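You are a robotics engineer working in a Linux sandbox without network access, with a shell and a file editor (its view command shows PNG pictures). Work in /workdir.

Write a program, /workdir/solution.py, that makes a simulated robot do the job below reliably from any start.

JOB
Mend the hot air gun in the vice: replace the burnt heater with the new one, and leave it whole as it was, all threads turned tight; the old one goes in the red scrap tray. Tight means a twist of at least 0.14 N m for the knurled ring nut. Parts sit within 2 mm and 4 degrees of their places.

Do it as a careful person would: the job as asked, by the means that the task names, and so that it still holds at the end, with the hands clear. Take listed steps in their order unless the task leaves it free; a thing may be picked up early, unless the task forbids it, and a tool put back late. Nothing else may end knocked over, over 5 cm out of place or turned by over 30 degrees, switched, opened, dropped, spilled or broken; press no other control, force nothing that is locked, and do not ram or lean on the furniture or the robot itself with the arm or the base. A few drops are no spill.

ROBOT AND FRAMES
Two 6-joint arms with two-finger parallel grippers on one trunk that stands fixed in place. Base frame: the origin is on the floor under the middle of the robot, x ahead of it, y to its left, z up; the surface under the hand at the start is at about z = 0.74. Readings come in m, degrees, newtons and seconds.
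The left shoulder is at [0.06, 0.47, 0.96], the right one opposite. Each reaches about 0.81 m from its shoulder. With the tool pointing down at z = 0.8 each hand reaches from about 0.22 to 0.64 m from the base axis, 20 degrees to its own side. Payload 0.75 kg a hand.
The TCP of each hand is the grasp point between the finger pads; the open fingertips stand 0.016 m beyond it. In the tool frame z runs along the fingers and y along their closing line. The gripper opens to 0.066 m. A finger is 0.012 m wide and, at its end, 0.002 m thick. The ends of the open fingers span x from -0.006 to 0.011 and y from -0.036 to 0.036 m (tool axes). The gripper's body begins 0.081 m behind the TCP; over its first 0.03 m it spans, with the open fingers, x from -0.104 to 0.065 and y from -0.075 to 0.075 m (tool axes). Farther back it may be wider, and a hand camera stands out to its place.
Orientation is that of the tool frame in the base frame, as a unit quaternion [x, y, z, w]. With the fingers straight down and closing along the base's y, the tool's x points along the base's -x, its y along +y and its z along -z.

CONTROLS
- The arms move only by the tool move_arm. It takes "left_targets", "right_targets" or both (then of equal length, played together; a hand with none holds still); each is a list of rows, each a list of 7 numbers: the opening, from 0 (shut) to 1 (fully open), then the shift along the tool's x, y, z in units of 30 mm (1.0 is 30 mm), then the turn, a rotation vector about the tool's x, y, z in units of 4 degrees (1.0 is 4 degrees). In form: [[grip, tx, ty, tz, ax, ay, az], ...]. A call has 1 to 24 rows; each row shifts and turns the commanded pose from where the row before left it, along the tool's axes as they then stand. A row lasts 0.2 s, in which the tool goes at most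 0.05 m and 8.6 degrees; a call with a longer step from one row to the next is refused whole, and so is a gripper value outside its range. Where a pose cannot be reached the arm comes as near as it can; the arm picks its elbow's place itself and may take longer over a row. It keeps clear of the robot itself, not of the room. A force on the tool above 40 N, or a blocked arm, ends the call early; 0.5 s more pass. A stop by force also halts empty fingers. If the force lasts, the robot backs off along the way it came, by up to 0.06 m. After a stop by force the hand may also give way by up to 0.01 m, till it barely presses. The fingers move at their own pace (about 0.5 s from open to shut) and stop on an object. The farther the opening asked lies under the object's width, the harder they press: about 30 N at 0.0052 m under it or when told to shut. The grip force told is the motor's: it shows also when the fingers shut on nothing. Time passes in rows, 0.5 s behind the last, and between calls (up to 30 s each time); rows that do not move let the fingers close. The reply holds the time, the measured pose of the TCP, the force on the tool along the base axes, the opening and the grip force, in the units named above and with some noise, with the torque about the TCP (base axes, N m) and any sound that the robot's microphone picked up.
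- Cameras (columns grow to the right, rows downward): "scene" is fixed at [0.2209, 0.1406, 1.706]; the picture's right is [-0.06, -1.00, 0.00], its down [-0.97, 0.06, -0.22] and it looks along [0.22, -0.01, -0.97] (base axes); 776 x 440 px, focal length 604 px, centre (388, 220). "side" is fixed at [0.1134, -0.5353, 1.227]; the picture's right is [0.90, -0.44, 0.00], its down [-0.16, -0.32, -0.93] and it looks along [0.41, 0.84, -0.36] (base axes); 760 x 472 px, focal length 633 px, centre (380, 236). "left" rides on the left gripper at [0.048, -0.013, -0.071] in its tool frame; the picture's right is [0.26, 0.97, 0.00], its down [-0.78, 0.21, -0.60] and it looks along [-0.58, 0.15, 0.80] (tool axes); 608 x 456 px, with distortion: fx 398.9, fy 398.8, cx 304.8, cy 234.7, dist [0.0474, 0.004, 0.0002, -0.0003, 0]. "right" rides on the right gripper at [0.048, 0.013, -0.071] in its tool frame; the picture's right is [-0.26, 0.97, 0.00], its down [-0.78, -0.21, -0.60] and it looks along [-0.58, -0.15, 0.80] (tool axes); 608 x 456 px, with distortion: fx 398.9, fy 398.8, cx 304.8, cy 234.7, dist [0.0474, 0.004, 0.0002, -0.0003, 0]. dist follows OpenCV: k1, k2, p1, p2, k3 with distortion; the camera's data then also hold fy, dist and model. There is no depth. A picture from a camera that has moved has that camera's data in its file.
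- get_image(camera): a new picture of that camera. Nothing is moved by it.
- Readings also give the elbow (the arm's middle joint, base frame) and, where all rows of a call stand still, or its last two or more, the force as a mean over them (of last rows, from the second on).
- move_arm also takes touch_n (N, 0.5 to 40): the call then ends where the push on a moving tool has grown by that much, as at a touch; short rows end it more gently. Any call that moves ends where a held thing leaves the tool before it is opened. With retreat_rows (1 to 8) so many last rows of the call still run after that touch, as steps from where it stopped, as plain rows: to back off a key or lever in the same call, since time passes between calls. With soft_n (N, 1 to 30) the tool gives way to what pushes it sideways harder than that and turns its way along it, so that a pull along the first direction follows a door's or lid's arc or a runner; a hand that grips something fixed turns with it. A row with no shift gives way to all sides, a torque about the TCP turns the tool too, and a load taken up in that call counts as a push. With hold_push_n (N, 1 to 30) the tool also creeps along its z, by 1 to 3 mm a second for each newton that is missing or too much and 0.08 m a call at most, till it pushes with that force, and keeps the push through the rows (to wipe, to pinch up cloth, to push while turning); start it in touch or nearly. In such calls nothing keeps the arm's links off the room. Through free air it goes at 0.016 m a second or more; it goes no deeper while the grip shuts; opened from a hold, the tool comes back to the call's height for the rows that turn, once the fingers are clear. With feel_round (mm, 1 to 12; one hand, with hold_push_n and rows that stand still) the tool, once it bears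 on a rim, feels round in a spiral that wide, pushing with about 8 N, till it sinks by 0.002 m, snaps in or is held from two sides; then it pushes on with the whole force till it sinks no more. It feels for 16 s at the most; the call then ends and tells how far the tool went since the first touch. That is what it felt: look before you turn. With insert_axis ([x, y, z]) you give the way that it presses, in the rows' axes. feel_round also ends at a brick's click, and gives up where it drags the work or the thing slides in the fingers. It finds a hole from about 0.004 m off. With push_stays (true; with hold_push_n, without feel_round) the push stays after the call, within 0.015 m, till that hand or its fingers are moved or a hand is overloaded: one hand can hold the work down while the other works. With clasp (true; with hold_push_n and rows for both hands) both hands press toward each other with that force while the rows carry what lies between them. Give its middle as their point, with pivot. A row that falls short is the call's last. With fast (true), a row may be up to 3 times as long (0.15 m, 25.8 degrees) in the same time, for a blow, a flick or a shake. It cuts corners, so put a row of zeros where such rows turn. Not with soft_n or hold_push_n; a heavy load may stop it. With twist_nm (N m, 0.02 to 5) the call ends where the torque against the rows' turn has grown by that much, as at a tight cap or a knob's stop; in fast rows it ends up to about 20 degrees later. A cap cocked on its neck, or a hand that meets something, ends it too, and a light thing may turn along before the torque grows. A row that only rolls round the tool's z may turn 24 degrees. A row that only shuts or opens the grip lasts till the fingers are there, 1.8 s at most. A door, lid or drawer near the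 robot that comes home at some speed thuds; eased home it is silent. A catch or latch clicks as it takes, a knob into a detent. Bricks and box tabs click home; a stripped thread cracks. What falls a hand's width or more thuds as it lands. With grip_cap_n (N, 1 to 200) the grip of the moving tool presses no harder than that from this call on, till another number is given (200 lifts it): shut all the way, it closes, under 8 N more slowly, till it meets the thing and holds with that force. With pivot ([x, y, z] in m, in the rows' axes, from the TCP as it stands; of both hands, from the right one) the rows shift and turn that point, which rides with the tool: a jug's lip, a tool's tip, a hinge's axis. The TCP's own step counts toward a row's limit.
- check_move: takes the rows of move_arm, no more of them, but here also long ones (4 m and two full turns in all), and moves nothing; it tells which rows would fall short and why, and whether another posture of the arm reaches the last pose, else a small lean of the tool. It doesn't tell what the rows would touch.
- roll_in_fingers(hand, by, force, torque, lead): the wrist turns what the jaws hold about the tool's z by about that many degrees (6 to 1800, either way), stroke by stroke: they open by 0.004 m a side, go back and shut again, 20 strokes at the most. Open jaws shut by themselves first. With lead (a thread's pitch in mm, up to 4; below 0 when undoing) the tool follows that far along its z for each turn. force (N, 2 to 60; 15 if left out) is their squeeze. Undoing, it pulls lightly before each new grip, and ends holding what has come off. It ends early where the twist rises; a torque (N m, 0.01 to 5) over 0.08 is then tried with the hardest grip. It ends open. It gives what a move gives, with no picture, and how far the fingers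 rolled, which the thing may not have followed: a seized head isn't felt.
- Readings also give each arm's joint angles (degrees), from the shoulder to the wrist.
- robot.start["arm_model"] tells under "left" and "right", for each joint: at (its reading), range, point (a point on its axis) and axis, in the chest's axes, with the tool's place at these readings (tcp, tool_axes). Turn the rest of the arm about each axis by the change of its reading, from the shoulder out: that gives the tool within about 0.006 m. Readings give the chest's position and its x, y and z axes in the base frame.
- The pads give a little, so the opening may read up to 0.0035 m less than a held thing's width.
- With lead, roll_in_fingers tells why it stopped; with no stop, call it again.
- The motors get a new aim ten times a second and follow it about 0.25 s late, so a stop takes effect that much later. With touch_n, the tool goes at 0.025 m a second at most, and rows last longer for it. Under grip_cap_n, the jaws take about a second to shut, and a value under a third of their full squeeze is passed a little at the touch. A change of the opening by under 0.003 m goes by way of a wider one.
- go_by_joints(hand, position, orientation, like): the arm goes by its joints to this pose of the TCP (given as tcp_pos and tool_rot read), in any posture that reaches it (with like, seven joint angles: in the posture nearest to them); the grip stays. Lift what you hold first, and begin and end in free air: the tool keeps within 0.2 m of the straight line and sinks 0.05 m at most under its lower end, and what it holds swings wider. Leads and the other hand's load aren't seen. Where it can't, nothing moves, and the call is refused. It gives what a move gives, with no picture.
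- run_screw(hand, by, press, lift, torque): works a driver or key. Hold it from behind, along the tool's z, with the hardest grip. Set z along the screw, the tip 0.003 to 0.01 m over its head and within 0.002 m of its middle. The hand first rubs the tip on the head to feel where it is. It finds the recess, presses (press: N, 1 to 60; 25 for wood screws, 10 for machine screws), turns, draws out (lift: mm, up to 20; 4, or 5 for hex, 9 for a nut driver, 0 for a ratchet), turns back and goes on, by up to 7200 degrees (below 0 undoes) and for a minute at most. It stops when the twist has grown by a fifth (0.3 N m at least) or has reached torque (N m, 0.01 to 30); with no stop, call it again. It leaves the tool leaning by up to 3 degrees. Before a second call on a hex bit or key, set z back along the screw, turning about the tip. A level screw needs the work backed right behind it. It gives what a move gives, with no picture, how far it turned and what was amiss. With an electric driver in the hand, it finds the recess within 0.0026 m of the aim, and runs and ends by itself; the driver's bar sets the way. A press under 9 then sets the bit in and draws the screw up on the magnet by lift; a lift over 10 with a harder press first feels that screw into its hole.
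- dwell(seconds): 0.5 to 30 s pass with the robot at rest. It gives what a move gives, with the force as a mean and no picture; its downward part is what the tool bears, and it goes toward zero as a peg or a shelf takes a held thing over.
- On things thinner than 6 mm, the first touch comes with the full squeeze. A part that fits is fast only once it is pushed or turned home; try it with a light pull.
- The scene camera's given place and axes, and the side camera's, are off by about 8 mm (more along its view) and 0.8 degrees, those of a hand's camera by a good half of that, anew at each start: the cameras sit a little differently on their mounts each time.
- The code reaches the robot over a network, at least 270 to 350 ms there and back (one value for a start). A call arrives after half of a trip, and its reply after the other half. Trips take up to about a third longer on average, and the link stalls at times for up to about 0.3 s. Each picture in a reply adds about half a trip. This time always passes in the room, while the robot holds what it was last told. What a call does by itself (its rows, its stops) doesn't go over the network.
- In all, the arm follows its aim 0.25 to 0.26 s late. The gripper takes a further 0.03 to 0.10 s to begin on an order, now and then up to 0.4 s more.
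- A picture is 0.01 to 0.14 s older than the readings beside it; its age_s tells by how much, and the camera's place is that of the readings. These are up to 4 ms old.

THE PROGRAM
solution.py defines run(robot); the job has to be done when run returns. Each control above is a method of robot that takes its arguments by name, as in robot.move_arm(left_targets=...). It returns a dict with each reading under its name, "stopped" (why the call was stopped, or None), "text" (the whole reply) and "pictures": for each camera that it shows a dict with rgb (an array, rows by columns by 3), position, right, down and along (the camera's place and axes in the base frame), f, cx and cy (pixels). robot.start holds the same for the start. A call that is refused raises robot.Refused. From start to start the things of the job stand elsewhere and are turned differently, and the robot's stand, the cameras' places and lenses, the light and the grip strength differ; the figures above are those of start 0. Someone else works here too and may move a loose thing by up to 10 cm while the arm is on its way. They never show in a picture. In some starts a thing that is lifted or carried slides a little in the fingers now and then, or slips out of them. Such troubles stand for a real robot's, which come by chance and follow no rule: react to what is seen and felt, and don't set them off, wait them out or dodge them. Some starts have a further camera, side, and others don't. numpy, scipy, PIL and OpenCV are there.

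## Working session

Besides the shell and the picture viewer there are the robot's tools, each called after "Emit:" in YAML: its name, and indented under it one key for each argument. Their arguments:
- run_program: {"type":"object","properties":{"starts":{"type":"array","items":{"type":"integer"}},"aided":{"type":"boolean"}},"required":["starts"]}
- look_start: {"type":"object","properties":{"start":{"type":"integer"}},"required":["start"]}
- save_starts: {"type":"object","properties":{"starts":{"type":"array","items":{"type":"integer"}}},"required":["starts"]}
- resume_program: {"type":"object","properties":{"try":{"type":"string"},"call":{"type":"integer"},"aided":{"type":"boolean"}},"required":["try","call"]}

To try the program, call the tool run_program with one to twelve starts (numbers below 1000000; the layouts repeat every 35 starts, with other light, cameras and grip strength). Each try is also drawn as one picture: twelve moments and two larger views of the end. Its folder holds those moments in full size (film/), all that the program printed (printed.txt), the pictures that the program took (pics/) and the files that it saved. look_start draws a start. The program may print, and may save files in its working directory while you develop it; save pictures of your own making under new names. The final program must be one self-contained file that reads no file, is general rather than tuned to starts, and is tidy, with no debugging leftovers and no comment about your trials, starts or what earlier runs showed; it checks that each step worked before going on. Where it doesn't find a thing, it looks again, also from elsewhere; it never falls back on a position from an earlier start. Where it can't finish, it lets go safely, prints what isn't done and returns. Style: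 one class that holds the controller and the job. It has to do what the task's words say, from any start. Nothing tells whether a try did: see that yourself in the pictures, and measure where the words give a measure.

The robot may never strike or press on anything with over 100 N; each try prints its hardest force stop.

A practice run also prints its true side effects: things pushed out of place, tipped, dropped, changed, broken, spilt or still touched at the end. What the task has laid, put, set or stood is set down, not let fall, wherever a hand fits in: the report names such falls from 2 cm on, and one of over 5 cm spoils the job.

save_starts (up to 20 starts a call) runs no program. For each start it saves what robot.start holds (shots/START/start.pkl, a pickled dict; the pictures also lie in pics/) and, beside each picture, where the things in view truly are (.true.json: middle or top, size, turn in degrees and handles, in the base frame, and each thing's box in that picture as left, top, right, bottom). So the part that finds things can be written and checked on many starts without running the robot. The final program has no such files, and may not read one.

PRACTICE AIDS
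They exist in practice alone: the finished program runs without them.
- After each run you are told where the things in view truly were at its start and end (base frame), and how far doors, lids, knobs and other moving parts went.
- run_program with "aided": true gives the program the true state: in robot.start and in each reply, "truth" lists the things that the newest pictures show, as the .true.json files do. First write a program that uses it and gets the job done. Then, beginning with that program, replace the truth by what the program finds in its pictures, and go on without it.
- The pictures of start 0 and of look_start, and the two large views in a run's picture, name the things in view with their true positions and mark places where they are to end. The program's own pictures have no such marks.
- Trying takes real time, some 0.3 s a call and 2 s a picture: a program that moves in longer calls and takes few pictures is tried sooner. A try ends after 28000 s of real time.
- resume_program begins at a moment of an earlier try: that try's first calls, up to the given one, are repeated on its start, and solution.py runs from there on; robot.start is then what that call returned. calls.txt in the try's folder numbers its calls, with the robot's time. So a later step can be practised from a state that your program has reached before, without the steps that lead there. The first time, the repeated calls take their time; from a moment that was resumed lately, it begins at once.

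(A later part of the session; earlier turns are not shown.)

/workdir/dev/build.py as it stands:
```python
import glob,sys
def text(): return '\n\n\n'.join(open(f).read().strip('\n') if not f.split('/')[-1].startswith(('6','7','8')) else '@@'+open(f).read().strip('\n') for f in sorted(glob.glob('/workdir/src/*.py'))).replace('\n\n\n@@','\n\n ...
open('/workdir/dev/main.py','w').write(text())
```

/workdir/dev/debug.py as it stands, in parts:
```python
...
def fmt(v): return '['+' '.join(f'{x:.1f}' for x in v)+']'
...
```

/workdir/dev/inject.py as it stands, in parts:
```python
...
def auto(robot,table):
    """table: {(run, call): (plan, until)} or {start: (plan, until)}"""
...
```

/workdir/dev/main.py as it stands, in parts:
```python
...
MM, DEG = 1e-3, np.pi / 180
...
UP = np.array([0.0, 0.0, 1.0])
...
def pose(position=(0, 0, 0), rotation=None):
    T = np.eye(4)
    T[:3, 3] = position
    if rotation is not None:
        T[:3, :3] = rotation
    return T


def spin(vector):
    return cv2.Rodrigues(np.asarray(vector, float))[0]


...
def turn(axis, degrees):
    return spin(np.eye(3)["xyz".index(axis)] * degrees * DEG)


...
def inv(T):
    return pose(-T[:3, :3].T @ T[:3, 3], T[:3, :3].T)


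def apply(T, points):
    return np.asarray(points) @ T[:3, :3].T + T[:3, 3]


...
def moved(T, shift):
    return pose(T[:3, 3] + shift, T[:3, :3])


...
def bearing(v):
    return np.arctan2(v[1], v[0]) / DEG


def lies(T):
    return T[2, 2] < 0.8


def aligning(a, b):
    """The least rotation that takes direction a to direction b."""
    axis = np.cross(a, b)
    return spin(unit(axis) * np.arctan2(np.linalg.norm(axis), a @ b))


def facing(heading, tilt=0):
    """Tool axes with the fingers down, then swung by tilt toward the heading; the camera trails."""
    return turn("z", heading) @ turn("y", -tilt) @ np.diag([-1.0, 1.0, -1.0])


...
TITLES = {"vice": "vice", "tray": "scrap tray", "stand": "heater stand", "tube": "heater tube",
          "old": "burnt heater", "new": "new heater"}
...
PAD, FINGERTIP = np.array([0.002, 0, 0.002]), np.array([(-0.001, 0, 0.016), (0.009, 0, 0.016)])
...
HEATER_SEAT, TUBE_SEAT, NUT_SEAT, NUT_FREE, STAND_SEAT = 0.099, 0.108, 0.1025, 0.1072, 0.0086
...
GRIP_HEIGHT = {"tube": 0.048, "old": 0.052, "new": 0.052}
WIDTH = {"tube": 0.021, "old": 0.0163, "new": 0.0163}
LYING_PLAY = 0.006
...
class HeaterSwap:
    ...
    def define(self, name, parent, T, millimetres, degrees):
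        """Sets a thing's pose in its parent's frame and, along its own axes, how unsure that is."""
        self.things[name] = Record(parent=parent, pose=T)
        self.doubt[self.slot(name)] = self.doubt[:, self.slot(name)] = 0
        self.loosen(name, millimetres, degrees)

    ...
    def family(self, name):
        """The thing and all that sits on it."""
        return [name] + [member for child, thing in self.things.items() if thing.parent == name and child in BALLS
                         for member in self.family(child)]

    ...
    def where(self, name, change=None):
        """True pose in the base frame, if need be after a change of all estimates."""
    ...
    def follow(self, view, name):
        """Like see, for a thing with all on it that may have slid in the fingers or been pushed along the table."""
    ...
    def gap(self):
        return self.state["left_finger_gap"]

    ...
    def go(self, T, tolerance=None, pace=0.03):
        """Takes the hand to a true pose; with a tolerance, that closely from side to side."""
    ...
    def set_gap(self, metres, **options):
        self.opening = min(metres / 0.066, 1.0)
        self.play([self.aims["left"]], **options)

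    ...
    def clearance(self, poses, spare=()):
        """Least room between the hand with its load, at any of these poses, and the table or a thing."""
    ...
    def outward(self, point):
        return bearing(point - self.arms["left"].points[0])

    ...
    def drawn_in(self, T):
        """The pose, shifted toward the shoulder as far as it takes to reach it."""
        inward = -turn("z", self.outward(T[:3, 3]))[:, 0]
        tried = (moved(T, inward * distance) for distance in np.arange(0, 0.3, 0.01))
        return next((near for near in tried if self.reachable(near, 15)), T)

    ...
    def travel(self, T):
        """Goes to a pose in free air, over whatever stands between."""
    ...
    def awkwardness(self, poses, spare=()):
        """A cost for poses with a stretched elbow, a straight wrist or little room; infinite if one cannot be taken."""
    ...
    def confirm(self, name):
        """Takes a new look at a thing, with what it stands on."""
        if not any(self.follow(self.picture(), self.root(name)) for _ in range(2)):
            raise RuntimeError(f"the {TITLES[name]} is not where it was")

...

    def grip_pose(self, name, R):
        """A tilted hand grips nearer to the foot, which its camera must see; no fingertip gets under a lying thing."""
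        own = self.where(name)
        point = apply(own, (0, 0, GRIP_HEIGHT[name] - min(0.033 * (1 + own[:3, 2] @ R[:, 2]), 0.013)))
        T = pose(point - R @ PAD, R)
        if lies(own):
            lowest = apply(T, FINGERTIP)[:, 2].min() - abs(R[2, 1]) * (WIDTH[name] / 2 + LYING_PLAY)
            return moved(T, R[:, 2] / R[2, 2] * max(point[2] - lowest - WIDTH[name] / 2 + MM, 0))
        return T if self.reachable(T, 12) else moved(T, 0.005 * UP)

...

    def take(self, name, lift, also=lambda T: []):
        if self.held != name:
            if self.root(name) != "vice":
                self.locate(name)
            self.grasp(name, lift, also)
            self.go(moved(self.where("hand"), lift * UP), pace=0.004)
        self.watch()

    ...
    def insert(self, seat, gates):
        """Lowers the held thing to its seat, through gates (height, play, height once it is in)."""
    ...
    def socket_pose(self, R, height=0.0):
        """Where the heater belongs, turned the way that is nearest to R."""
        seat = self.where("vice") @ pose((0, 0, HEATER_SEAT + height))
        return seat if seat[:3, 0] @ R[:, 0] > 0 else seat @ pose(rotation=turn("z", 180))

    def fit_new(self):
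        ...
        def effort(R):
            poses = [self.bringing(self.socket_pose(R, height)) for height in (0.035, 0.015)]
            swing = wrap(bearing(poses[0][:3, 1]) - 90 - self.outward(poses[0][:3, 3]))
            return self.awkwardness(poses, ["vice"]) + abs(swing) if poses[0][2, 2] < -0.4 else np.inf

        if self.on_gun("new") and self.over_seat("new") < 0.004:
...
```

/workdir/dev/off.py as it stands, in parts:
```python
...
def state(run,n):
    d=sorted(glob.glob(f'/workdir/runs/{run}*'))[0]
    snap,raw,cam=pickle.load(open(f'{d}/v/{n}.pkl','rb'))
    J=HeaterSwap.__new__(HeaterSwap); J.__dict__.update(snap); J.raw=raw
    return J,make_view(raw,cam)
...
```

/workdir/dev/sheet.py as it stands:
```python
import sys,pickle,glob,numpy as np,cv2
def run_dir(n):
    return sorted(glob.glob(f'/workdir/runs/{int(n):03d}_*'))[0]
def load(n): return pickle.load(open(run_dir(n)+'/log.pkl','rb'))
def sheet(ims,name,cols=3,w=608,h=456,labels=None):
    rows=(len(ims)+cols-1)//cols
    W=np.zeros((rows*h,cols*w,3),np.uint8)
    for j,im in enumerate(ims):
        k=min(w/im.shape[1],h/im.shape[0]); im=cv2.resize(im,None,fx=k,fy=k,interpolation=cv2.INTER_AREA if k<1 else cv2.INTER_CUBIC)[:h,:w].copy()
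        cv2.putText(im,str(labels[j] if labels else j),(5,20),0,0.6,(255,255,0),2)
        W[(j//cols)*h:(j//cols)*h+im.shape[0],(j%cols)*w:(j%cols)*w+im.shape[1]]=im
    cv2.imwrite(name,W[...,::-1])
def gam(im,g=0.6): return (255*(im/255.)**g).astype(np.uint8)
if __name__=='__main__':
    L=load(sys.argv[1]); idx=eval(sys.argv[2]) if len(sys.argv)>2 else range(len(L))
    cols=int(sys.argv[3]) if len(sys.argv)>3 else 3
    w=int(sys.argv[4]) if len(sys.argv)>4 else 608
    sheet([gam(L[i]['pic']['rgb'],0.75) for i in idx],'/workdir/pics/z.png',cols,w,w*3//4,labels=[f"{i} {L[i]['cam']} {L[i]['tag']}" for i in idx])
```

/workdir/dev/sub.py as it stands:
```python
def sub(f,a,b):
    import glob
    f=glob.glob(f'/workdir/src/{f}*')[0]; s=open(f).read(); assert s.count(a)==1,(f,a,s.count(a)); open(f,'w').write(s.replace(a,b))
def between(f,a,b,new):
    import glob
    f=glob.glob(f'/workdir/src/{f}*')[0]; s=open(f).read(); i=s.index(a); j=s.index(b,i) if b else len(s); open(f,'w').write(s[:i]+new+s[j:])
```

View /workdir/pics/z.png

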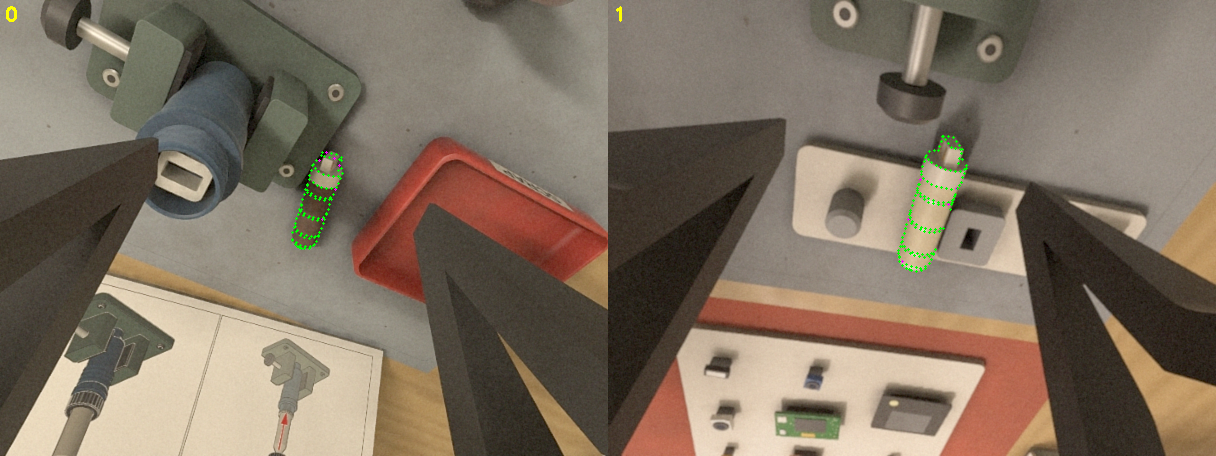

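```bash
cd /workdir; python3 - <<'E'
import sys; sys.path.insert(0,'dev')
from sub import *
between('82',"    def grip_pose","    def take",'''    def grip_pose(self, name, R, shift):
        """A tilted hand grips nearer to the foot, which its camera must see; no fingertip gets under a lying thing."""
        own = self.where(name)
        point = apply(own, (0, 0, GRIP_HEIGHT[name] + shift - min(0.033 * (1 + own[:3, 2] @ R[:, 2]), 0.013)))
        T = pose(point - R @ PAD, R)
        lowest = apply(T, FINGERTIP)[:, 2].min() - abs(R[2, 1]) * (WIDTH[name] / 2 + LYING_PLAY)
        return moved(T, lies(own) * max(point[2] - lowest - WIDTH[name] / 2 + MM, 0) * R[:, 2] / R[2, 2])

    def grips_on(self, name):
        """Costs, hand axes and shifts along a thing for holding it. One that lies is best held ready to stand up."""
        own = self.where(name)
        if not lies(own):
            return [(tilt + abs(swing) / 4 + 4 * shift, facing(self.outward(own[:3, 3]) + swing, tilt), shift * MM)
                    for swing, tilt, shift in product(range(-60, 61, 10), (*range(0, 44, 4), *range(44, 61, 2)), (0, 5))]
        axis = own[:3, 2]
        ahead = aligning(UP, axis) @ facing(bearing(axis))
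        return [(abs(roll) + abs(shift) + min(abs(tilt - 90) + 180 * (name != "old"), 2 * tilt + 200 * back),
                 spin(roll * DEG * axis) @ ahead @ turn("y", -tilt) @ turn("z", 180 * back), shift * MM)
                for tilt, roll, back, shift in product(range(50, 131, 8), (0, -10, 10, -20, 20), (0, 1), (0, -14, 14))]

    def choose_grip(self, name, lift, also):
        """The best way to hold a thing; if it stands, one that also suits the poses that also gives for it."""
        lying, best, least = lies(self.where(name)), None, np.inf
        spare = self.family(name) + ["old", "new"] * (name == "tube" and not lying)
        for cost, *way in sorted(self.grips_on(name), key=lambda option: option[0]):
            if cost >= least:
                break
            T = self.grip_pose(name, *way)
            poses = [T, moved(T, lift * UP), moved(T, -0.04 * T[:3, 2])]
            extra = self.awkwardness(poses, spare + ["tray", "stand"] * bool(lying))
            if cost + extra < least and lying:
                extra += 15 * max(4 - self.clearance(poses, spare) / MM, 0)
            elif cost + extra < least:
                extra = min(self.awkwardness(poses + also(T), spare), extra + 300)
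            if cost + extra < least:
                best, least = way, cost + extra
        if best is None:
            raise RuntimeError(f"there is no way to reach the {TITLES[name]}")
        return best

    def grasp(self, name, lift=0.0, also=lambda T: []):
        lying = lies(self.where(name))
        self.set_gap(WIDTH[name] + 2 * LYING_PLAY if lying else 0.05)
        R, shift = self.choose_grip(name, lift, also)
        self.travel(self.drawn_in(moved(self.grip_pose(name, R, shift), -0.05 * R[:, 2])))
        spot = self.where(name)[:3, 3]
        self.confirm(name)
        if np.linalg.norm(self.where(name)[:3, 3] - spot) > 0.012:
            raise RuntimeError(f"the {TITLES[name]} has been moved")
        if lying:
            self.go(moved(self.grip_pose(name, R, shift), -0.022 * R[:, 2]), 1.5 * MM, pace=0.01)
        self.go(self.grip_pose(name, R, shift), pace=0.004 if lying else 0.01)
        self.confirm(name)
        self.go(self.grip_pose(name, R, shift), 1 * MM, pace=0.004)
        self.set_gap(0, grip_cap_n=30)
        if abs(self.gap() - WIDTH[name]) > 0.003:
            raise RuntimeError(f"the fingers did not close on the {TITLES[name]}")
        held = inv(self.where("hand")) @ self.where(name)
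        held = pose(PAD, aligning(held[:3, 2], held[:3, 2] * [1, 0, 1])) @ pose(-PAD) @ held
        held[1, 3] = 0
        self.held, self.spot = name, self.where(name)[:3, 3]
        self.define(name, "hand", held, 1.2, (2, 2, 7 if lying else 2))
        if name == "tube":
            self.define("nut", "tube", pose((0, 0, NUT_SEAT - TUBE_SEAT)), 0.4, 0.5)

''')
sub('83',"""            return self.awkwardness(poses, ["vice"]) + abs(swing) if poses[0][2, 2] < -0.4 else np.inf
""","""            clear = poses[0][2, 2] < -0.4 and apply(inv(self.things["new"].pose), FINGERTIP)[:, 2].min() > 0.016
            return self.awkwardness(poses, ["vice"]) + abs(swing) if clear else np.inf
""")
E
python3 dev/build.py;python3 - <<'E'
import sys,time; sys.path.insert(0,'/workdir/dev')
from off import *
for run,n,name in (('027_start8',88,'old'),('027_start11',106,'new')):
    J,v=state(run,n); J.follow(v,name); J.state['left_finger_gap']=.029; own=J.where(name); print(fmt(own[:3,3]*1000),bearing(own[:3,2]))
    try:
        t=time.time(); R,sh=J.choose_grip(name,.03,None); T=J.grip_pose(name,R,sh); print('h',bearing(R[:,1])-90,'z',R[:,2]*100,'axis in tool',R.T@own[:3,2]*100,J.clearance([T],[name]),fmt((inv(own)@T)[:3,3]*1000),time.time()-t)
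    except RuntimeError as e: print(e)
J,v=state('026_start17',114)
J.follow(v,'stand')
def at_socket(T):
    start = J.where("new")
    return [J.socket_pose(start[:3, :3], height) @ inv(start) @ T for height in (0, 0.035)]
P=J.things['stand'].pose
for d in [(0,0),(.003,-.003),(.006,-.006),(.01,-.01),(.015,-.015)]:
    J.things['stand'].pose=moved(P,(*d,0)); t=time.time()
    try: R,sh=J.choose_grip('new',.03,at_socket); print(d,round(bearing(R[:,1])-90),round(np.degrees(np.arccos(-R[2,2]))),sh,f'{time.time()-t:.1f}s')
    except RuntimeError as e: print(d,e)
E
cat > solution.py <<'E'
import sys; sys.path.insert(0,'/workdir/dev')
from inject import auto
def run(robot): auto(robot,{
 0:([('park_tube',1,.5)],['scrap_old']),
 3:([('park_tube',1,.8)],['scrap_old']),
 7:([('scrap_old',1,.25)],['fit_new']),
 8:([('scrap_old',1,.5)],['fit_new']),
 9:([('fit_new',1,.6)],['refit_tube']),
 11:([('fit_new',2,.5)],['refit_tube']),
 })
E
```

```text
[458.2 173.7 750.3] 15.86610825494408
h -164.1338917450559 z [-27.4  -7.8 -95.9] axis in tool [ 96.1   0.  -27.6] -0.003393904742611616 [-10.6 -1.8 40.0] 3.9142045974731445
[479.8 17.1 750.9] -92.30055071844913
h -91.8087254302504 z [ 34.1  -3.6 -93.9] axis in tool [-100.    0.    0.] -0.0027183558573908974 [-8.1 11.1 27.0] 7.255540132522583
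(0, 0) -47 50 0.0 7.5s
(0.003, -0.003) -47 54 0.0 8.6s
(0.006, -0.006) there is no way to reach the new heater
(0.01, -0.01) there is no way to reach the new heater
(0.015, -0.015) there is no way to reach the new heater
```

Emit:
run_program:
  starts: [0,3,7,8,9,11]
  aided: true

```text
start 0: the program ran to its end; ended at 201 s after 87 calls; force stops 0; side effects: none; picture: runs/029_start0/film.png
truly, at the start (base frame, m): steel heater tube middle [0.455, 0.105, 0.891], turned -90.0 degrees; new heater middle [0.421, -0.043, 0.782], turned -74.0 degrees; knurled ring nut middle [0.455, 0.105, 0.85], turned -90.0 degrees; scrap top [0.465, 0.275, 0.744], turned -87.0 degrees; earpiece middle [0.373, -0.163, 0.754], turned -95.0 degrees; heater stand middle [0.421, -0.043, 0.753], turned -74.0 degrees; red scrap tray middle [0.465, 0.275, 0.754], turned -87.0 degrees; wide camera middle [0.433, -0.163, 0.755], turned -98.0 degrees; main camera middle [0.373, -0.225, 0.755], turned -84.0 degrees; main board middle [0.433, -0.221, 0.754], turned -87.0 degrees; front camera middle [0.373, -0.283, 0.754], turned -86.0 degrees; small parts board middle [0.445, -0.225, 0.746], turned -90.0 degrees; main board cover middle [0.505, -0.195, 0.752], turned -93.0 degrees; copper shield can middle [0.433, -0.283, 0.752], turned -94.0 degrees; vibration motor middle [0.505, -0.275, 0.754], turned -90.0 degrees
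truly, at the end (base frame, m): steel heater tube middle [0.344, 0.184, 0.783], turned -161.0 degrees; new heater middle [0.421, -0.043, 0.782], turned -74.0 degrees; knurled ring nut middle [0.343, 0.185, 0.747], turned 16.0 degrees; burnt heater middle [0.455, 0.105, 0.871], turned -90.0 degrees; scrap top [0.465, 0.275, 0.744], turned -87.0 degrees; front camera middle [0.373, -0.283, 0.754], turned -86.0 degrees; red scrap tray middle [0.465, 0.275, 0.754], turned -87.0 degrees; main camera middle [0.373, -0.225, 0.755], turned -84.0 degrees; copper shield can middle [0.433, -0.283, 0.752], turned -94.0 degrees; main board middle [0.433, -0.221, 0.754], turned -87.0 degrees; earpiece middle [0.373, -0.163, 0.754], turned -95.0 degrees; empty phone frame middle [0.465, -0.45, 0.754], turned -90.0 degrees; small parts board middle [0.445, -0.225, 0.746], turned -90.0 degrees; wide camera middle [0.433, -0.163, 0.755], turned -98.0 degrees; vibration motor middle [0.505, -0.275, 0.754], turned -90.0 degrees; main board cover middle [0.505, -0.195, 0.752], turned -93.0 degrees
Trouble: the heater tube has slipped.
Done.

start 3: the program ran to its end; ended at 191 s after 83 calls; force stops 0; side effects: none; picture: runs/029_start3/film.png
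truly, at the start (base frame, m): steel heater tube middle [0.455, 0.105, 0.891], turned -90.0 degrees; new heater middle [0.446, -0.063, 0.782], turned -89.0 degrees; knurled ring nut middle [0.455, 0.105, 0.85], turned -90.0 degrees; scrap top [0.465, 0.275, 0.744], turned -87.0 degrees; earpiece middle [0.373, -0.163, 0.754], turned -95.0 degrees; main camera middle [0.373, -0.225, 0.755], turned -84.0 degrees; wide camera middle [0.433, -0.163, 0.755], turned -98.0 degrees; heater stand middle [0.446, -0.063, 0.753], turned -89.0 degrees; main board middle [0.433, -0.221, 0.754], turned -87.0 degrees; red scrap tray middle [0.465, 0.275, 0.754], turned -87.0 degrees; front camera middle [0.373, -0.283, 0.754], turned -86.0 degrees; small parts board middle [0.445, -0.225, 0.746], turned -90.0 degrees; main board cover middle [0.505, -0.195, 0.752], turned -93.0 degrees; copper shield can middle [0.433, -0.283, 0.752], turned -94.0 degrees; vibration motor middle [0.505, -0.275, 0.754], turned -90.0 degrees
truly, at the end (base frame, m): steel heater tube middle [0.346, 0.184, 0.783], turned -127.0 degrees; new heater middle [0.446, -0.063, 0.782], turned -89.0 degrees; knurled ring nut middle [0.346, 0.184, 0.747], turned 73.0 degrees; burnt heater middle [0.455, 0.105, 0.871], turned -90.0 degrees; scrap top [0.465, 0.275, 0.744], turned -87.0 degrees; front camera middle [0.373, -0.283, 0.754], turned -86.0 degrees; main camera middle [0.373, -0.225, 0.755], turned -84.0 degrees; red scrap tray middle [0.465, 0.275, 0.754], turned -87.0 degrees; copper shield can middle [0.433, -0.283, 0.752], turned -94.0 degrees; main board middle [0.433, -0.221, 0.754], turned -87.0 degrees; earpiece middle [0.373, -0.163, 0.754], turned -95.0 degrees; empty phone frame middle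 [0.465, -0.45, 0.754], turned -90.0 degrees; small parts board middle [0.445, -0.225, 0.746], turned -90.0 degrees; wide camera middle [0.433, -0.163, 0.755], turned -98.0 degrees; vibration motor middle [0.505, -0.275, 0.754], turned -90.0 degrees; main board cover middle [0.505, -0.195, 0.752], turned -93.0 degrees
Trouble: the heater tube has slipped.
Done.

start 7: the program ran to its end; ended at 461 s after 168 calls; force stops 0; side effects: hg scrap was pushed out of place; picture: runs/029_start7/film.png
truly, at the start (base frame, m): steel heater tube middle [0.455, 0.105, 0.891], turned -90.0 degrees; new heater middle [0.415, -0.047, 0.782], turned -103.0 degrees; knurled ring nut middle [0.455, 0.105, 0.85], turned -90.0 degrees; scrap top [0.465, 0.275, 0.744], turned -87.0 degrees; heater stand middle [0.415, -0.047, 0.753], turned -103.0 degrees; earpiece middle [0.373, -0.163, 0.754], turned -95.0 degrees; wide camera middle [0.433, -0.163, 0.755], turned -98.0 degrees; main camera middle [0.373, -0.225, 0.755], turned -84.0 degrees; main board middle [0.433, -0.221, 0.754], turned -87.0 degrees; main board cover middle [0.505, -0.195, 0.752], turned -93.0 degrees; small parts board middle [0.445, -0.225, 0.746], turned -90.0 degrees; red scrap tray middle [0.465, 0.275, 0.754], turned -87.0 degrees; front camera middle [0.373, -0.283, 0.754], turned -86.0 degrees; copper shield can middle [0.433, -0.283, 0.752], turned -94.0 degrees; hot air gun leaflet middle [0.691, 0.015, 0.873], turned -89.0 degrees; vibration motor middle [0.505, -0.275, 0.754], turned -90.0 degrees
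truly, at the end (base frame, m): steel heater tube middle [0.325, 0.243, 0.753], turned 174.0 degrees; new heater middle [0.415, -0.047, 0.782], turned -103.0 degrees; knurled ring nut middle [0.336, 0.207, 0.757], turned 17.0 degrees; burnt heater middle [0.321, 0.079, 0.749], turned 42.0 degrees; scrap top [0.373, 0.127, 0.775], turned -143.0 degrees; front camera middle [0.373, -0.283, 0.754], turned -86.0 degrees; main camera middle [0.373, -0.225, 0.755], turned -84.0 degrees; copper shield can middle [0.433, -0.283, 0.752], turned -94.0 degrees; red scrap tray middle [0.369, 0.125, 0.784], turned -143.0 degrees; main board middle [0.433, -0.221, 0.754], turned -87.0 degrees; earpiece middle [0.373, -0.163, 0.754], turned -95.0 degrees; empty phone frame middle [0.465, -0.45, 0.754], turned -90.0 degrees; small parts board middle [0.445, -0.225, 0.746], turned -90.0 degrees; vibration motor middle [0.505, -0.275, 0.754], turned -90.0 degrees; wide camera middle [0.433, -0.163, 0.755], turned -98.0 degrees; main board cover middle [0.505, -0.195, 0.752], turned -93.0 degrees
Trouble: the burnt heater has slipped.
Trouble: the scrap tray is not where it was.
Trouble: a pose is out of reach.
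Trouble: the scrap tray was not found.
Trouble: the burnt heater has slipped.
Not done: the burnt heater is not in the scrap tray, the new heater is not fitted, the ring nut is not tight.

start 8: the program ran to its end; ended at 252 s after 104 calls; force stops 0; side effects: none; picture: runs/029_start8/film.png
truly, at the start (base frame, m): steel heater tube middle [0.455, 0.105, 0.891], turned -90.0 degrees; new heater middle [0.354, -0.021, 0.782], turned -90.0 degrees; knurled ring nut middle [0.455, 0.105, 0.85], turned -90.0 degrees; scrap top [0.465, 0.275, 0.744], turned -87.0 degrees; heater stand middle [0.354, -0.021, 0.753], turned -90.0 degrees; earpiece middle [0.373, -0.163, 0.754], turned -95.0 degrees; wide camera middle [0.433, -0.163, 0.755], turned -98.0 degrees; main camera middle [0.373, -0.225, 0.755], turned -84.0 degrees; main board middle [0.433, -0.221, 0.754], turned -87.0 degrees; red scrap tray middle [0.465, 0.275, 0.754], turned -87.0 degrees; small parts board middle [0.445, -0.225, 0.746], turned -90.0 degrees; front camera middle [0.373, -0.283, 0.754], turned -86.0 degrees; main board cover middle [0.505, -0.195, 0.752], turned -93.0 degrees
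truly, at the end (base frame, m): steel heater tube middle [0.346, 0.185, 0.783], turned -92.0 degrees; new heater middle [0.354, -0.021, 0.782], turned -90.0 degrees; knurled ring nut middle [0.346, 0.185, 0.747], turned 105.0 degrees; burnt heater middle [0.466, 0.28, 0.753], turned -180.0 degrees; scrap top [0.466, 0.281, 0.744], turned -87.0 degrees; front camera middle [0.373, -0.283, 0.754], turned -86.0 degrees; red scrap tray middle [0.466, 0.281, 0.754], turned -87.0 degrees; main camera middle [0.373, -0.225, 0.755], turned -84.0 degrees; copper shield can middle [0.433, -0.283, 0.752], turned -94.0 degrees; main board middle [0.433, -0.221, 0.754], turned -87.0 degrees; earpiece middle [0.373, -0.163, 0.754], turned -95.0 degrees; empty phone frame middle [0.465, -0.45, 0.754], turned -90.0 degrees; small parts board middle [0.445, -0.225, 0.746], turned -90.0 degrees; vibration motor middle [0.505, -0.275, 0.754], turned -90.0 degrees; wide camera middle [0.433, -0.163, 0.755], turned -98.0 degrees; main board cover middle [0.505, -0.195, 0.752], turned -93.0 degrees
Trouble: the burnt heater has slipped.
Done.

start 9: the program ran to its end; ended at 657 s after 241 calls; force stops 0; side effects: none; picture: runs/029_start9/film.png
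truly, at the start (base frame, m): steel heater tube middle [0.455, 0.105, 0.891], turned -90.0 degrees; new heater middle [0.406, -0.074, 0.782], turned -87.0 degrees; knurled ring nut middle [0.455, 0.105, 0.85], turned -90.0 degrees; scrap top [0.465, 0.275, 0.744], turned -87.0 degrees; earpiece middle [0.373, -0.163, 0.754], turned -95.0 degrees; heater stand middle [0.406, -0.074, 0.753], turned -87.0 degrees; wide camera middle [0.433, -0.163, 0.755], turned -98.0 degrees; main camera middle [0.373, -0.225, 0.755], turned -84.0 degrees; red scrap tray middle [0.465, 0.275, 0.754], turned -87.0 degrees; main board middle [0.433, -0.221, 0.754], turned -87.0 degrees; front camera middle [0.373, -0.283, 0.754], turned -86.0 degrees; small parts board middle [0.445, -0.225, 0.746], turned -90.0 degrees; main board cover middle [0.505, -0.195, 0.752], turned -93.0 degrees; copper shield can middle [0.433, -0.283, 0.752], turned -94.0 degrees
truly, at the end (base frame, m): steel heater tube middle [0.344, 0.184, 0.783], turned -91.0 degrees; new heater middle [0.406, -0.156, 0.754], turned 5.0 degrees; knurled ring nut middle [0.344, 0.184, 0.747], turned 100.0 degrees; burnt heater middle [0.462, 0.278, 0.753], turned -177.0 degrees; scrap top [0.466, 0.275, 0.744], turned -87.0 degrees; front camera middle [0.373, -0.283, 0.754], turned -86.0 degrees; red scrap tray middle [0.466, 0.275, 0.754], turned -87.0 degrees; main camera middle [0.373, -0.225, 0.755], turned -84.0 degrees; copper shield can middle [0.433, -0.283, 0.752], turned -94.0 degrees; main board middle [0.433, -0.221, 0.754], turned -87.0 degrees; earpiece middle [0.373, -0.163, 0.754], turned -95.0 degrees; empty phone frame middle [0.465, -0.45, 0.754], turned -90.0 degrees; small parts board middle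 [0.445, -0.225, 0.746], turned -90.0 degrees; wide camera middle [0.433, -0.163, 0.755], turned -98.0 degrees; vibration motor middle [0.505, -0.275, 0.754], turned -90.0 degrees; main board cover middle [0.505, -0.195, 0.752], turned -93.0 degrees
Trouble: the new heater has slipped.
Trouble: the new heater was not found.
Trouble: the new heater was not found.
Trouble: the new heater was not found.
Trouble: the new heater was not found.
Not done: the new heater is not fitted, the ring nut is not tight.

start 11: the program ran to its end; ended at 1013 s after 339 calls; force stops 0; side effects: none; picture: runs/029_start11/film.png
truly, at the start (base frame, m): steel heater tube middle [0.455, 0.105, 0.891], turned -90.0 degrees; new heater middle [0.498, -0.026, 0.782], turned -91.0 degrees; knurled ring nut middle [0.455, 0.105, 0.85], turned -90.0 degrees; scrap top [0.465, 0.275, 0.744], turned -87.0 degrees; earpiece middle [0.373, -0.163, 0.754], turned -95.0 degrees; wide camera middle [0.433, -0.163, 0.755], turned -98.0 degrees; main camera middle [0.373, -0.225, 0.755], turned -84.0 degrees; main board middle [0.433, -0.221, 0.754], turned -87.0 degrees; heater stand middle [0.498, -0.026, 0.753], turned -91.0 degrees; small parts board middle [0.445, -0.225, 0.746], turned -90.0 degrees; main board cover middle [0.505, -0.195, 0.752], turned -93.0 degrees; front camera middle [0.373, -0.283, 0.754], turned -86.0 degrees; red scrap tray middle [0.465, 0.275, 0.754], turned -87.0 degrees; vibration motor middle [0.505, -0.275, 0.754], turned -90.0 degrees
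truly, at the end (base frame, m): steel heater tube middle [0.345, 0.187, 0.783], turned -92.0 degrees; new heater middle [0.477, 0.055, 0.773], turned -76.0 degrees; knurled ring nut middle [0.345, 0.187, 0.747], turned 102.0 degrees; burnt heater middle [0.461, 0.282, 0.753], turned -177.0 degrees; scrap top [0.465, 0.275, 0.744], turned -87.0 degrees; front camera middle [0.373, -0.283, 0.754], turned -86.0 degrees; red scrap tray middle [0.465, 0.275, 0.754], turned -87.0 degrees; main camera middle [0.373, -0.225, 0.755], turned -84.0 degrees; copper shield can middle [0.433, -0.283, 0.752], turned -94.0 degrees; main board middle [0.433, -0.221, 0.754], turned -87.0 degrees; earpiece middle [0.373, -0.163, 0.754], turned -95.0 degrees; empty phone frame middle [0.465, -0.45, 0.754], turned -90.0 degrees; small parts board middle [0.445, -0.225, 0.746], turned -90.0 degrees; wide camera middle [0.433, -0.163, 0.755], turned -98.0 degrees; vibration motor middle [0.505, -0.275, 0.754], turned -90.0 degrees; main board cover middle [0.505, -0.195, 0.752], turned -93.0 degrees
Trouble: the new heater has slipped.
Trouble: the new heater was not found.
Trouble: the new heater was not found.
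Trouble: the new heater was not found.
Trouble: the new heater was not found.
Not done: the new heater is not fitted, the ring nut is not tight.
```

```bash
cd /workdir; sed -n '/INJECT/,$p' runs/029_start7/log.txt | grep -vE "nudge" | sed 's/  */ /g; s/D\[[^]]*\]//; s/ F \[.*//' | cut -c1-130 | head -64; for s in 9 11; do echo "--- $s"; sed -n '/INJECT/,$p' runs/029_start$s/log.txt | grep -vE "  go|nudge|vice:" | sed 's/  */ /g; s/D\[[^]]*\]//' | cut -c1-120 | head -16; done
```

```text
73 INJECT drop row 5 of 22
74 TROUBLE scrap_old the burnt heater has slipped
76 go [464.4 291.3 959.7] h-88 t50 err [-1.7 -0.7 0.2] 0.6 3s
76 ===== find_lost t 176.8
78 go [355.4 182.3 965.8] h-38 t0 err [-1.3 0.3 0.5] 0.2 5s
79 fol OK 0.75 n446 s0 vice:0.76  
79 search old True [448.4 197.5 753.5] old[-3.6 -0.3 4.0]y-10 t90.9/91
80 go [417.0 166.7 879.0] h4 t0 err [0.6 1.1 -0.5] 0.4 6s
81 fol OK 0.66/0.67 n155 s1 old:0.68  old[-1.3 -0.2 0.5]y-89 t90.2/91 
81 ===== scrap_old t 189.0
82 go [419.1 167.1 875.4] h4 t0 err [-0.1 -0.5 0.1] 0.1 3s
83 fol OK 0.64/0.67 n160 s0 old:0.65  old[-1.1 -0.4 -0.2]y89 t89.9/91 
85 go [505.1 211.5 809.2] h3 t10 err [0.7 -0.3 0.2] 0.3 5s
86 fol OK 0.76/0.76 n201 s0 old:0.78  old[-1.2 -0.4 0.0]y-90 t90.1/91 
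88 go [505.4 206.7 781.7] h3 t10 err [0.0 1.3 0.1] 0.3 7s
89 go [505.6 202.9 760.1] h3 t10 err [1.1 -0.4 2.8] 0.2 3s
90 fol OK 0.71/0.70 n317 s1 old:0.72  old[-1.6 -0.5 0.7]y-85 t90.8/91 
94 go [505.2 202.8 760.5] h3 t10 err [0.4 -0.3 2.2] 0.3 13s
95 grip 0.0189 33.2
96 go [504.6 202.9 792.4] h3 t10 err [-1.0 0.7 -1.0] 0.3 4s
97 fol OK 0.65/0.68/0.68/0.66/0.69/0.69/0.69 WIDE n279 s3 old:0.71  old[-2.7 -0.7 4.0]y-56 t94.9/91 H[-56.2 -1.8 -7.4]
98 go [468.6 244.7 815.5] h-88 t5 err [-1.6 1.0 -1.4] 0.6 9s
99 fol OK 0.64/0.69/0.69/0.70/0.71/0.69/0.60 WIDE n280 s2 old:0.72  old[-0.6 -0.5 1.8]y77 t87.5/86 H[-55.3 -1.7 -10.8]
99 fol FAIL 0.37/0.44 WIDE n151 s12 tray:0.48  tray[-72.0 -10.9 -51.0]y-90 t0.0/4 
99 TROUBLE scrap_old the scrap tray is not where it was
100 go [466.6 245.2 854.3] h-88 t4 err [-0.5 0.5 -0.8] 0.4 7s
100 ===== scrap_old t 247.7
101 go [401.6 274.5 887.4] h-26 t0 err [-1.5 -0.2 0.3] 0.2 4s
102 fol FAIL 0.35/0.29 n112 s10 tray:0.39  tray[65.0 -82.9 -127.0]y28 t0.0/0 
103 go [360.4 278.5 965.8] h-26 t0 err [-0.7 0.2 0.5] 0.2 4s
104 fol OK 0.76 n73 s0 vice:0.79  
104 search tray False 
105 go [300.0 470.0 1000.0] h0 t0 err [0.0 -0.3 -1.3] 0.5 6s
106 fol OK 0.75 n220 s0 vice:0.76  
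106 search tray True [311.6 -172.6 740.0] tray[46.6 -716.6 -238.0]y-0 t0.0/0
108 go [249.0 -80.6 887.4] h-69 t0 err [1.2 2.3 -5.5] 1.2 9s
109 fol OK 0.59/0.54 n57 s12 tray:0.66  tray[5.6 -154.5 -125.0]y69 t0.0/1 
110 fol OK 0.70/0.72 n279 s2 old:0.71  old[18.8 13.0 1.6]y-74 t93.8/91 H[-55.4 -1.7 -10.5]
110 TROUBLE scrap_old a pose is out of reach
111 go [266.8 -56.3 923.4] h-67 t5 err [0.4 1.8 -10.9] 1.0 7s
111 ===== scrap_old t 277.5
112 go [251.4 -89.8 887.4] h-69 t0 err [1.7 0.9 -2.7] 0.6 2s
113 fol FAIL 0.44/0.47 n46 s1 tray:0.48  tray[21.6 -127.5 -121.0]y72 t0.0/4 
114 go [227.9 -68.1 965.8] h-69 t0 err [0.2 -0.3 0.6] 0.4 4s
115 fol FAIL 0.00 n0 s0  
115 search tray False 
117 go [300.0 470.0 1000.0] h0 t0 err [-1.9 -1.1 -4.4] 1.0 10s
118 fol OK 0.74 n220 s0 vice:0.75  
118 search tray True [311.0 -171.7 740.0] tray[41.0 -697.7 -229.0]y1 t0.0/5
120 go [251.7 -89.1 887.4] h-69 t0 err [1.2 0.3 -3.6] 0.6 10s
121 fol FAIL 0.48/0.50 n46 s3 tray:0.53  tray[22.0 -127.7 -120.0]y72 t0.0/4 
122 go [228.2 -67.4 965.8] h-69 t0 err [-0.3 0.2 -4.0] 0.7 4s
123 fol FAIL 0.00 n0 s0  
123 search tray False 
125 go [300.0 470.0 1000.0] h0 t0 err [-1.0 0.1 -3.2] 1.2 10s
126 fol OK 0.74 n220 s0 vice:0.76  
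126 search tray True [311.2 -172.1 740.0] tray[40.2 -699.1 -230.0]y2 t0.0/5
128 go [251.9 -89.5 887.4] h-69 t0 err [1.0 0.9 -6.2] 0.8 11s
129 fol FAIL 0.49/0.52 n43 s1 tray:0.53  tray[22.2 -128.1 -117.0]y71 t0.0/4 
130 go [228.4 -67.8 965.8] h-69 t0 err [0.7 1.3 -8.3] 0.5 4s
131 fol FAIL 0.00 n0 s0  
131 search tray False 
133 go [300.0 470.0 1000.0] h0 t0 err [-0.5 -1.0 -4.1] 1.4 10s
134 fol OK 0.75 n219 s0 vice:0.77  
--- 9
98 INJECT drop row 5 of 9
99 TROUBLE fit_new the new heater has slipped
101 ===== find_lost t 252.4
104 search new False 
109 search new False 
111 search new False 
113 fol FAIL 0.00 n0 s0  
113 search new True [409.9 -188.5 752.1] new[4.2 0.4 -3.4]y71 t92.5/91
116 fol FAIL 0.00/0.00 n0 s0  new[4.2 0.4 -3.4]y71 t92.5/91 
119 search new True [414.2 -187.3 749.3] new[6.5 1.7 -4.6]y-81 t89.7/91
122 fol FAIL 0.00/0.00 n0 s0  new[6.5 1.7 -4.6]y-81 t89.7/91 
125 search new True [412.5 -188.1 750.2] new[6.2 0.9 -4.6]y-84 t91.3/91
128 fol FAIL 0.00/0.00 n0 s0  new[6.2 0.9 -4.6]y-84 t91.3/91 
131 search new True [411.5 -187.9 751.5] new[5.6 1.0 -3.8]y-61 t92.1/91
131 TROUBLE find_lost the new heater was not found
133 ===== find_lost t 343.8
--- 11
98 INJECT drop row 7 of 14
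99 !! None ['heard: thud']
99 TROUBLE fit_new the new heater has slipped
101 ===== find_lost t 257.8
104 search new False 
110 search new False 
113 search new False 
115 search new False 
119 search new False 
123 search new False 
125 search new False 
127 search new False 
129 search new False 
132 search new False 
134 search new False 
136 search new False 
```

```bash
cd /workdir; wc -l src/*.py; cat solution.py; ls; ls runs 2>/dev/null | tail
```

```text
  117 src/10_math.py
   49 src/20_mesh.py
  100 src/30_models.py
  154 src/40_vision.py
   51 src/50_class.py
  126 src/60_estimate.py
  101 src/61_see.py
  146 src/70_move.py
   71 src/71_plan.py
   88 src/80_find.py
  113 src/81_nut.py
  180 src/82_carry.py
   93 src/83_fit.py
   77 src/84_main.py
    2 src/90_run.py
 1468 total
import sys; sys.path.insert(0,'/workdir/dev')
from inject import auto
def run(robot): auto(robot,{
 0:([('park_tube',1,.5)],['scrap_old']),
 3:([('park_tube',1,.8)],['scrap_old']),
 7:([('scrap_old',1,.25)],['fit_new']),
 8:([('scrap_old',1,.5)],['fit_new']),
 9:([('fit_new',1,.6)],['refit_tube']),
 11:([('fit_new',2,.5)],['refit_tube']),
 })
dev
pics
runs
shots
solution.py
src
src_v1
src_v2
src_v3
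src_v4
src_v5
start0
tab.py
027_start9
028_start52
028_start61
028_start69
029_start0
029_start11
029_start3
029_start7
029_start8
029_start9
```

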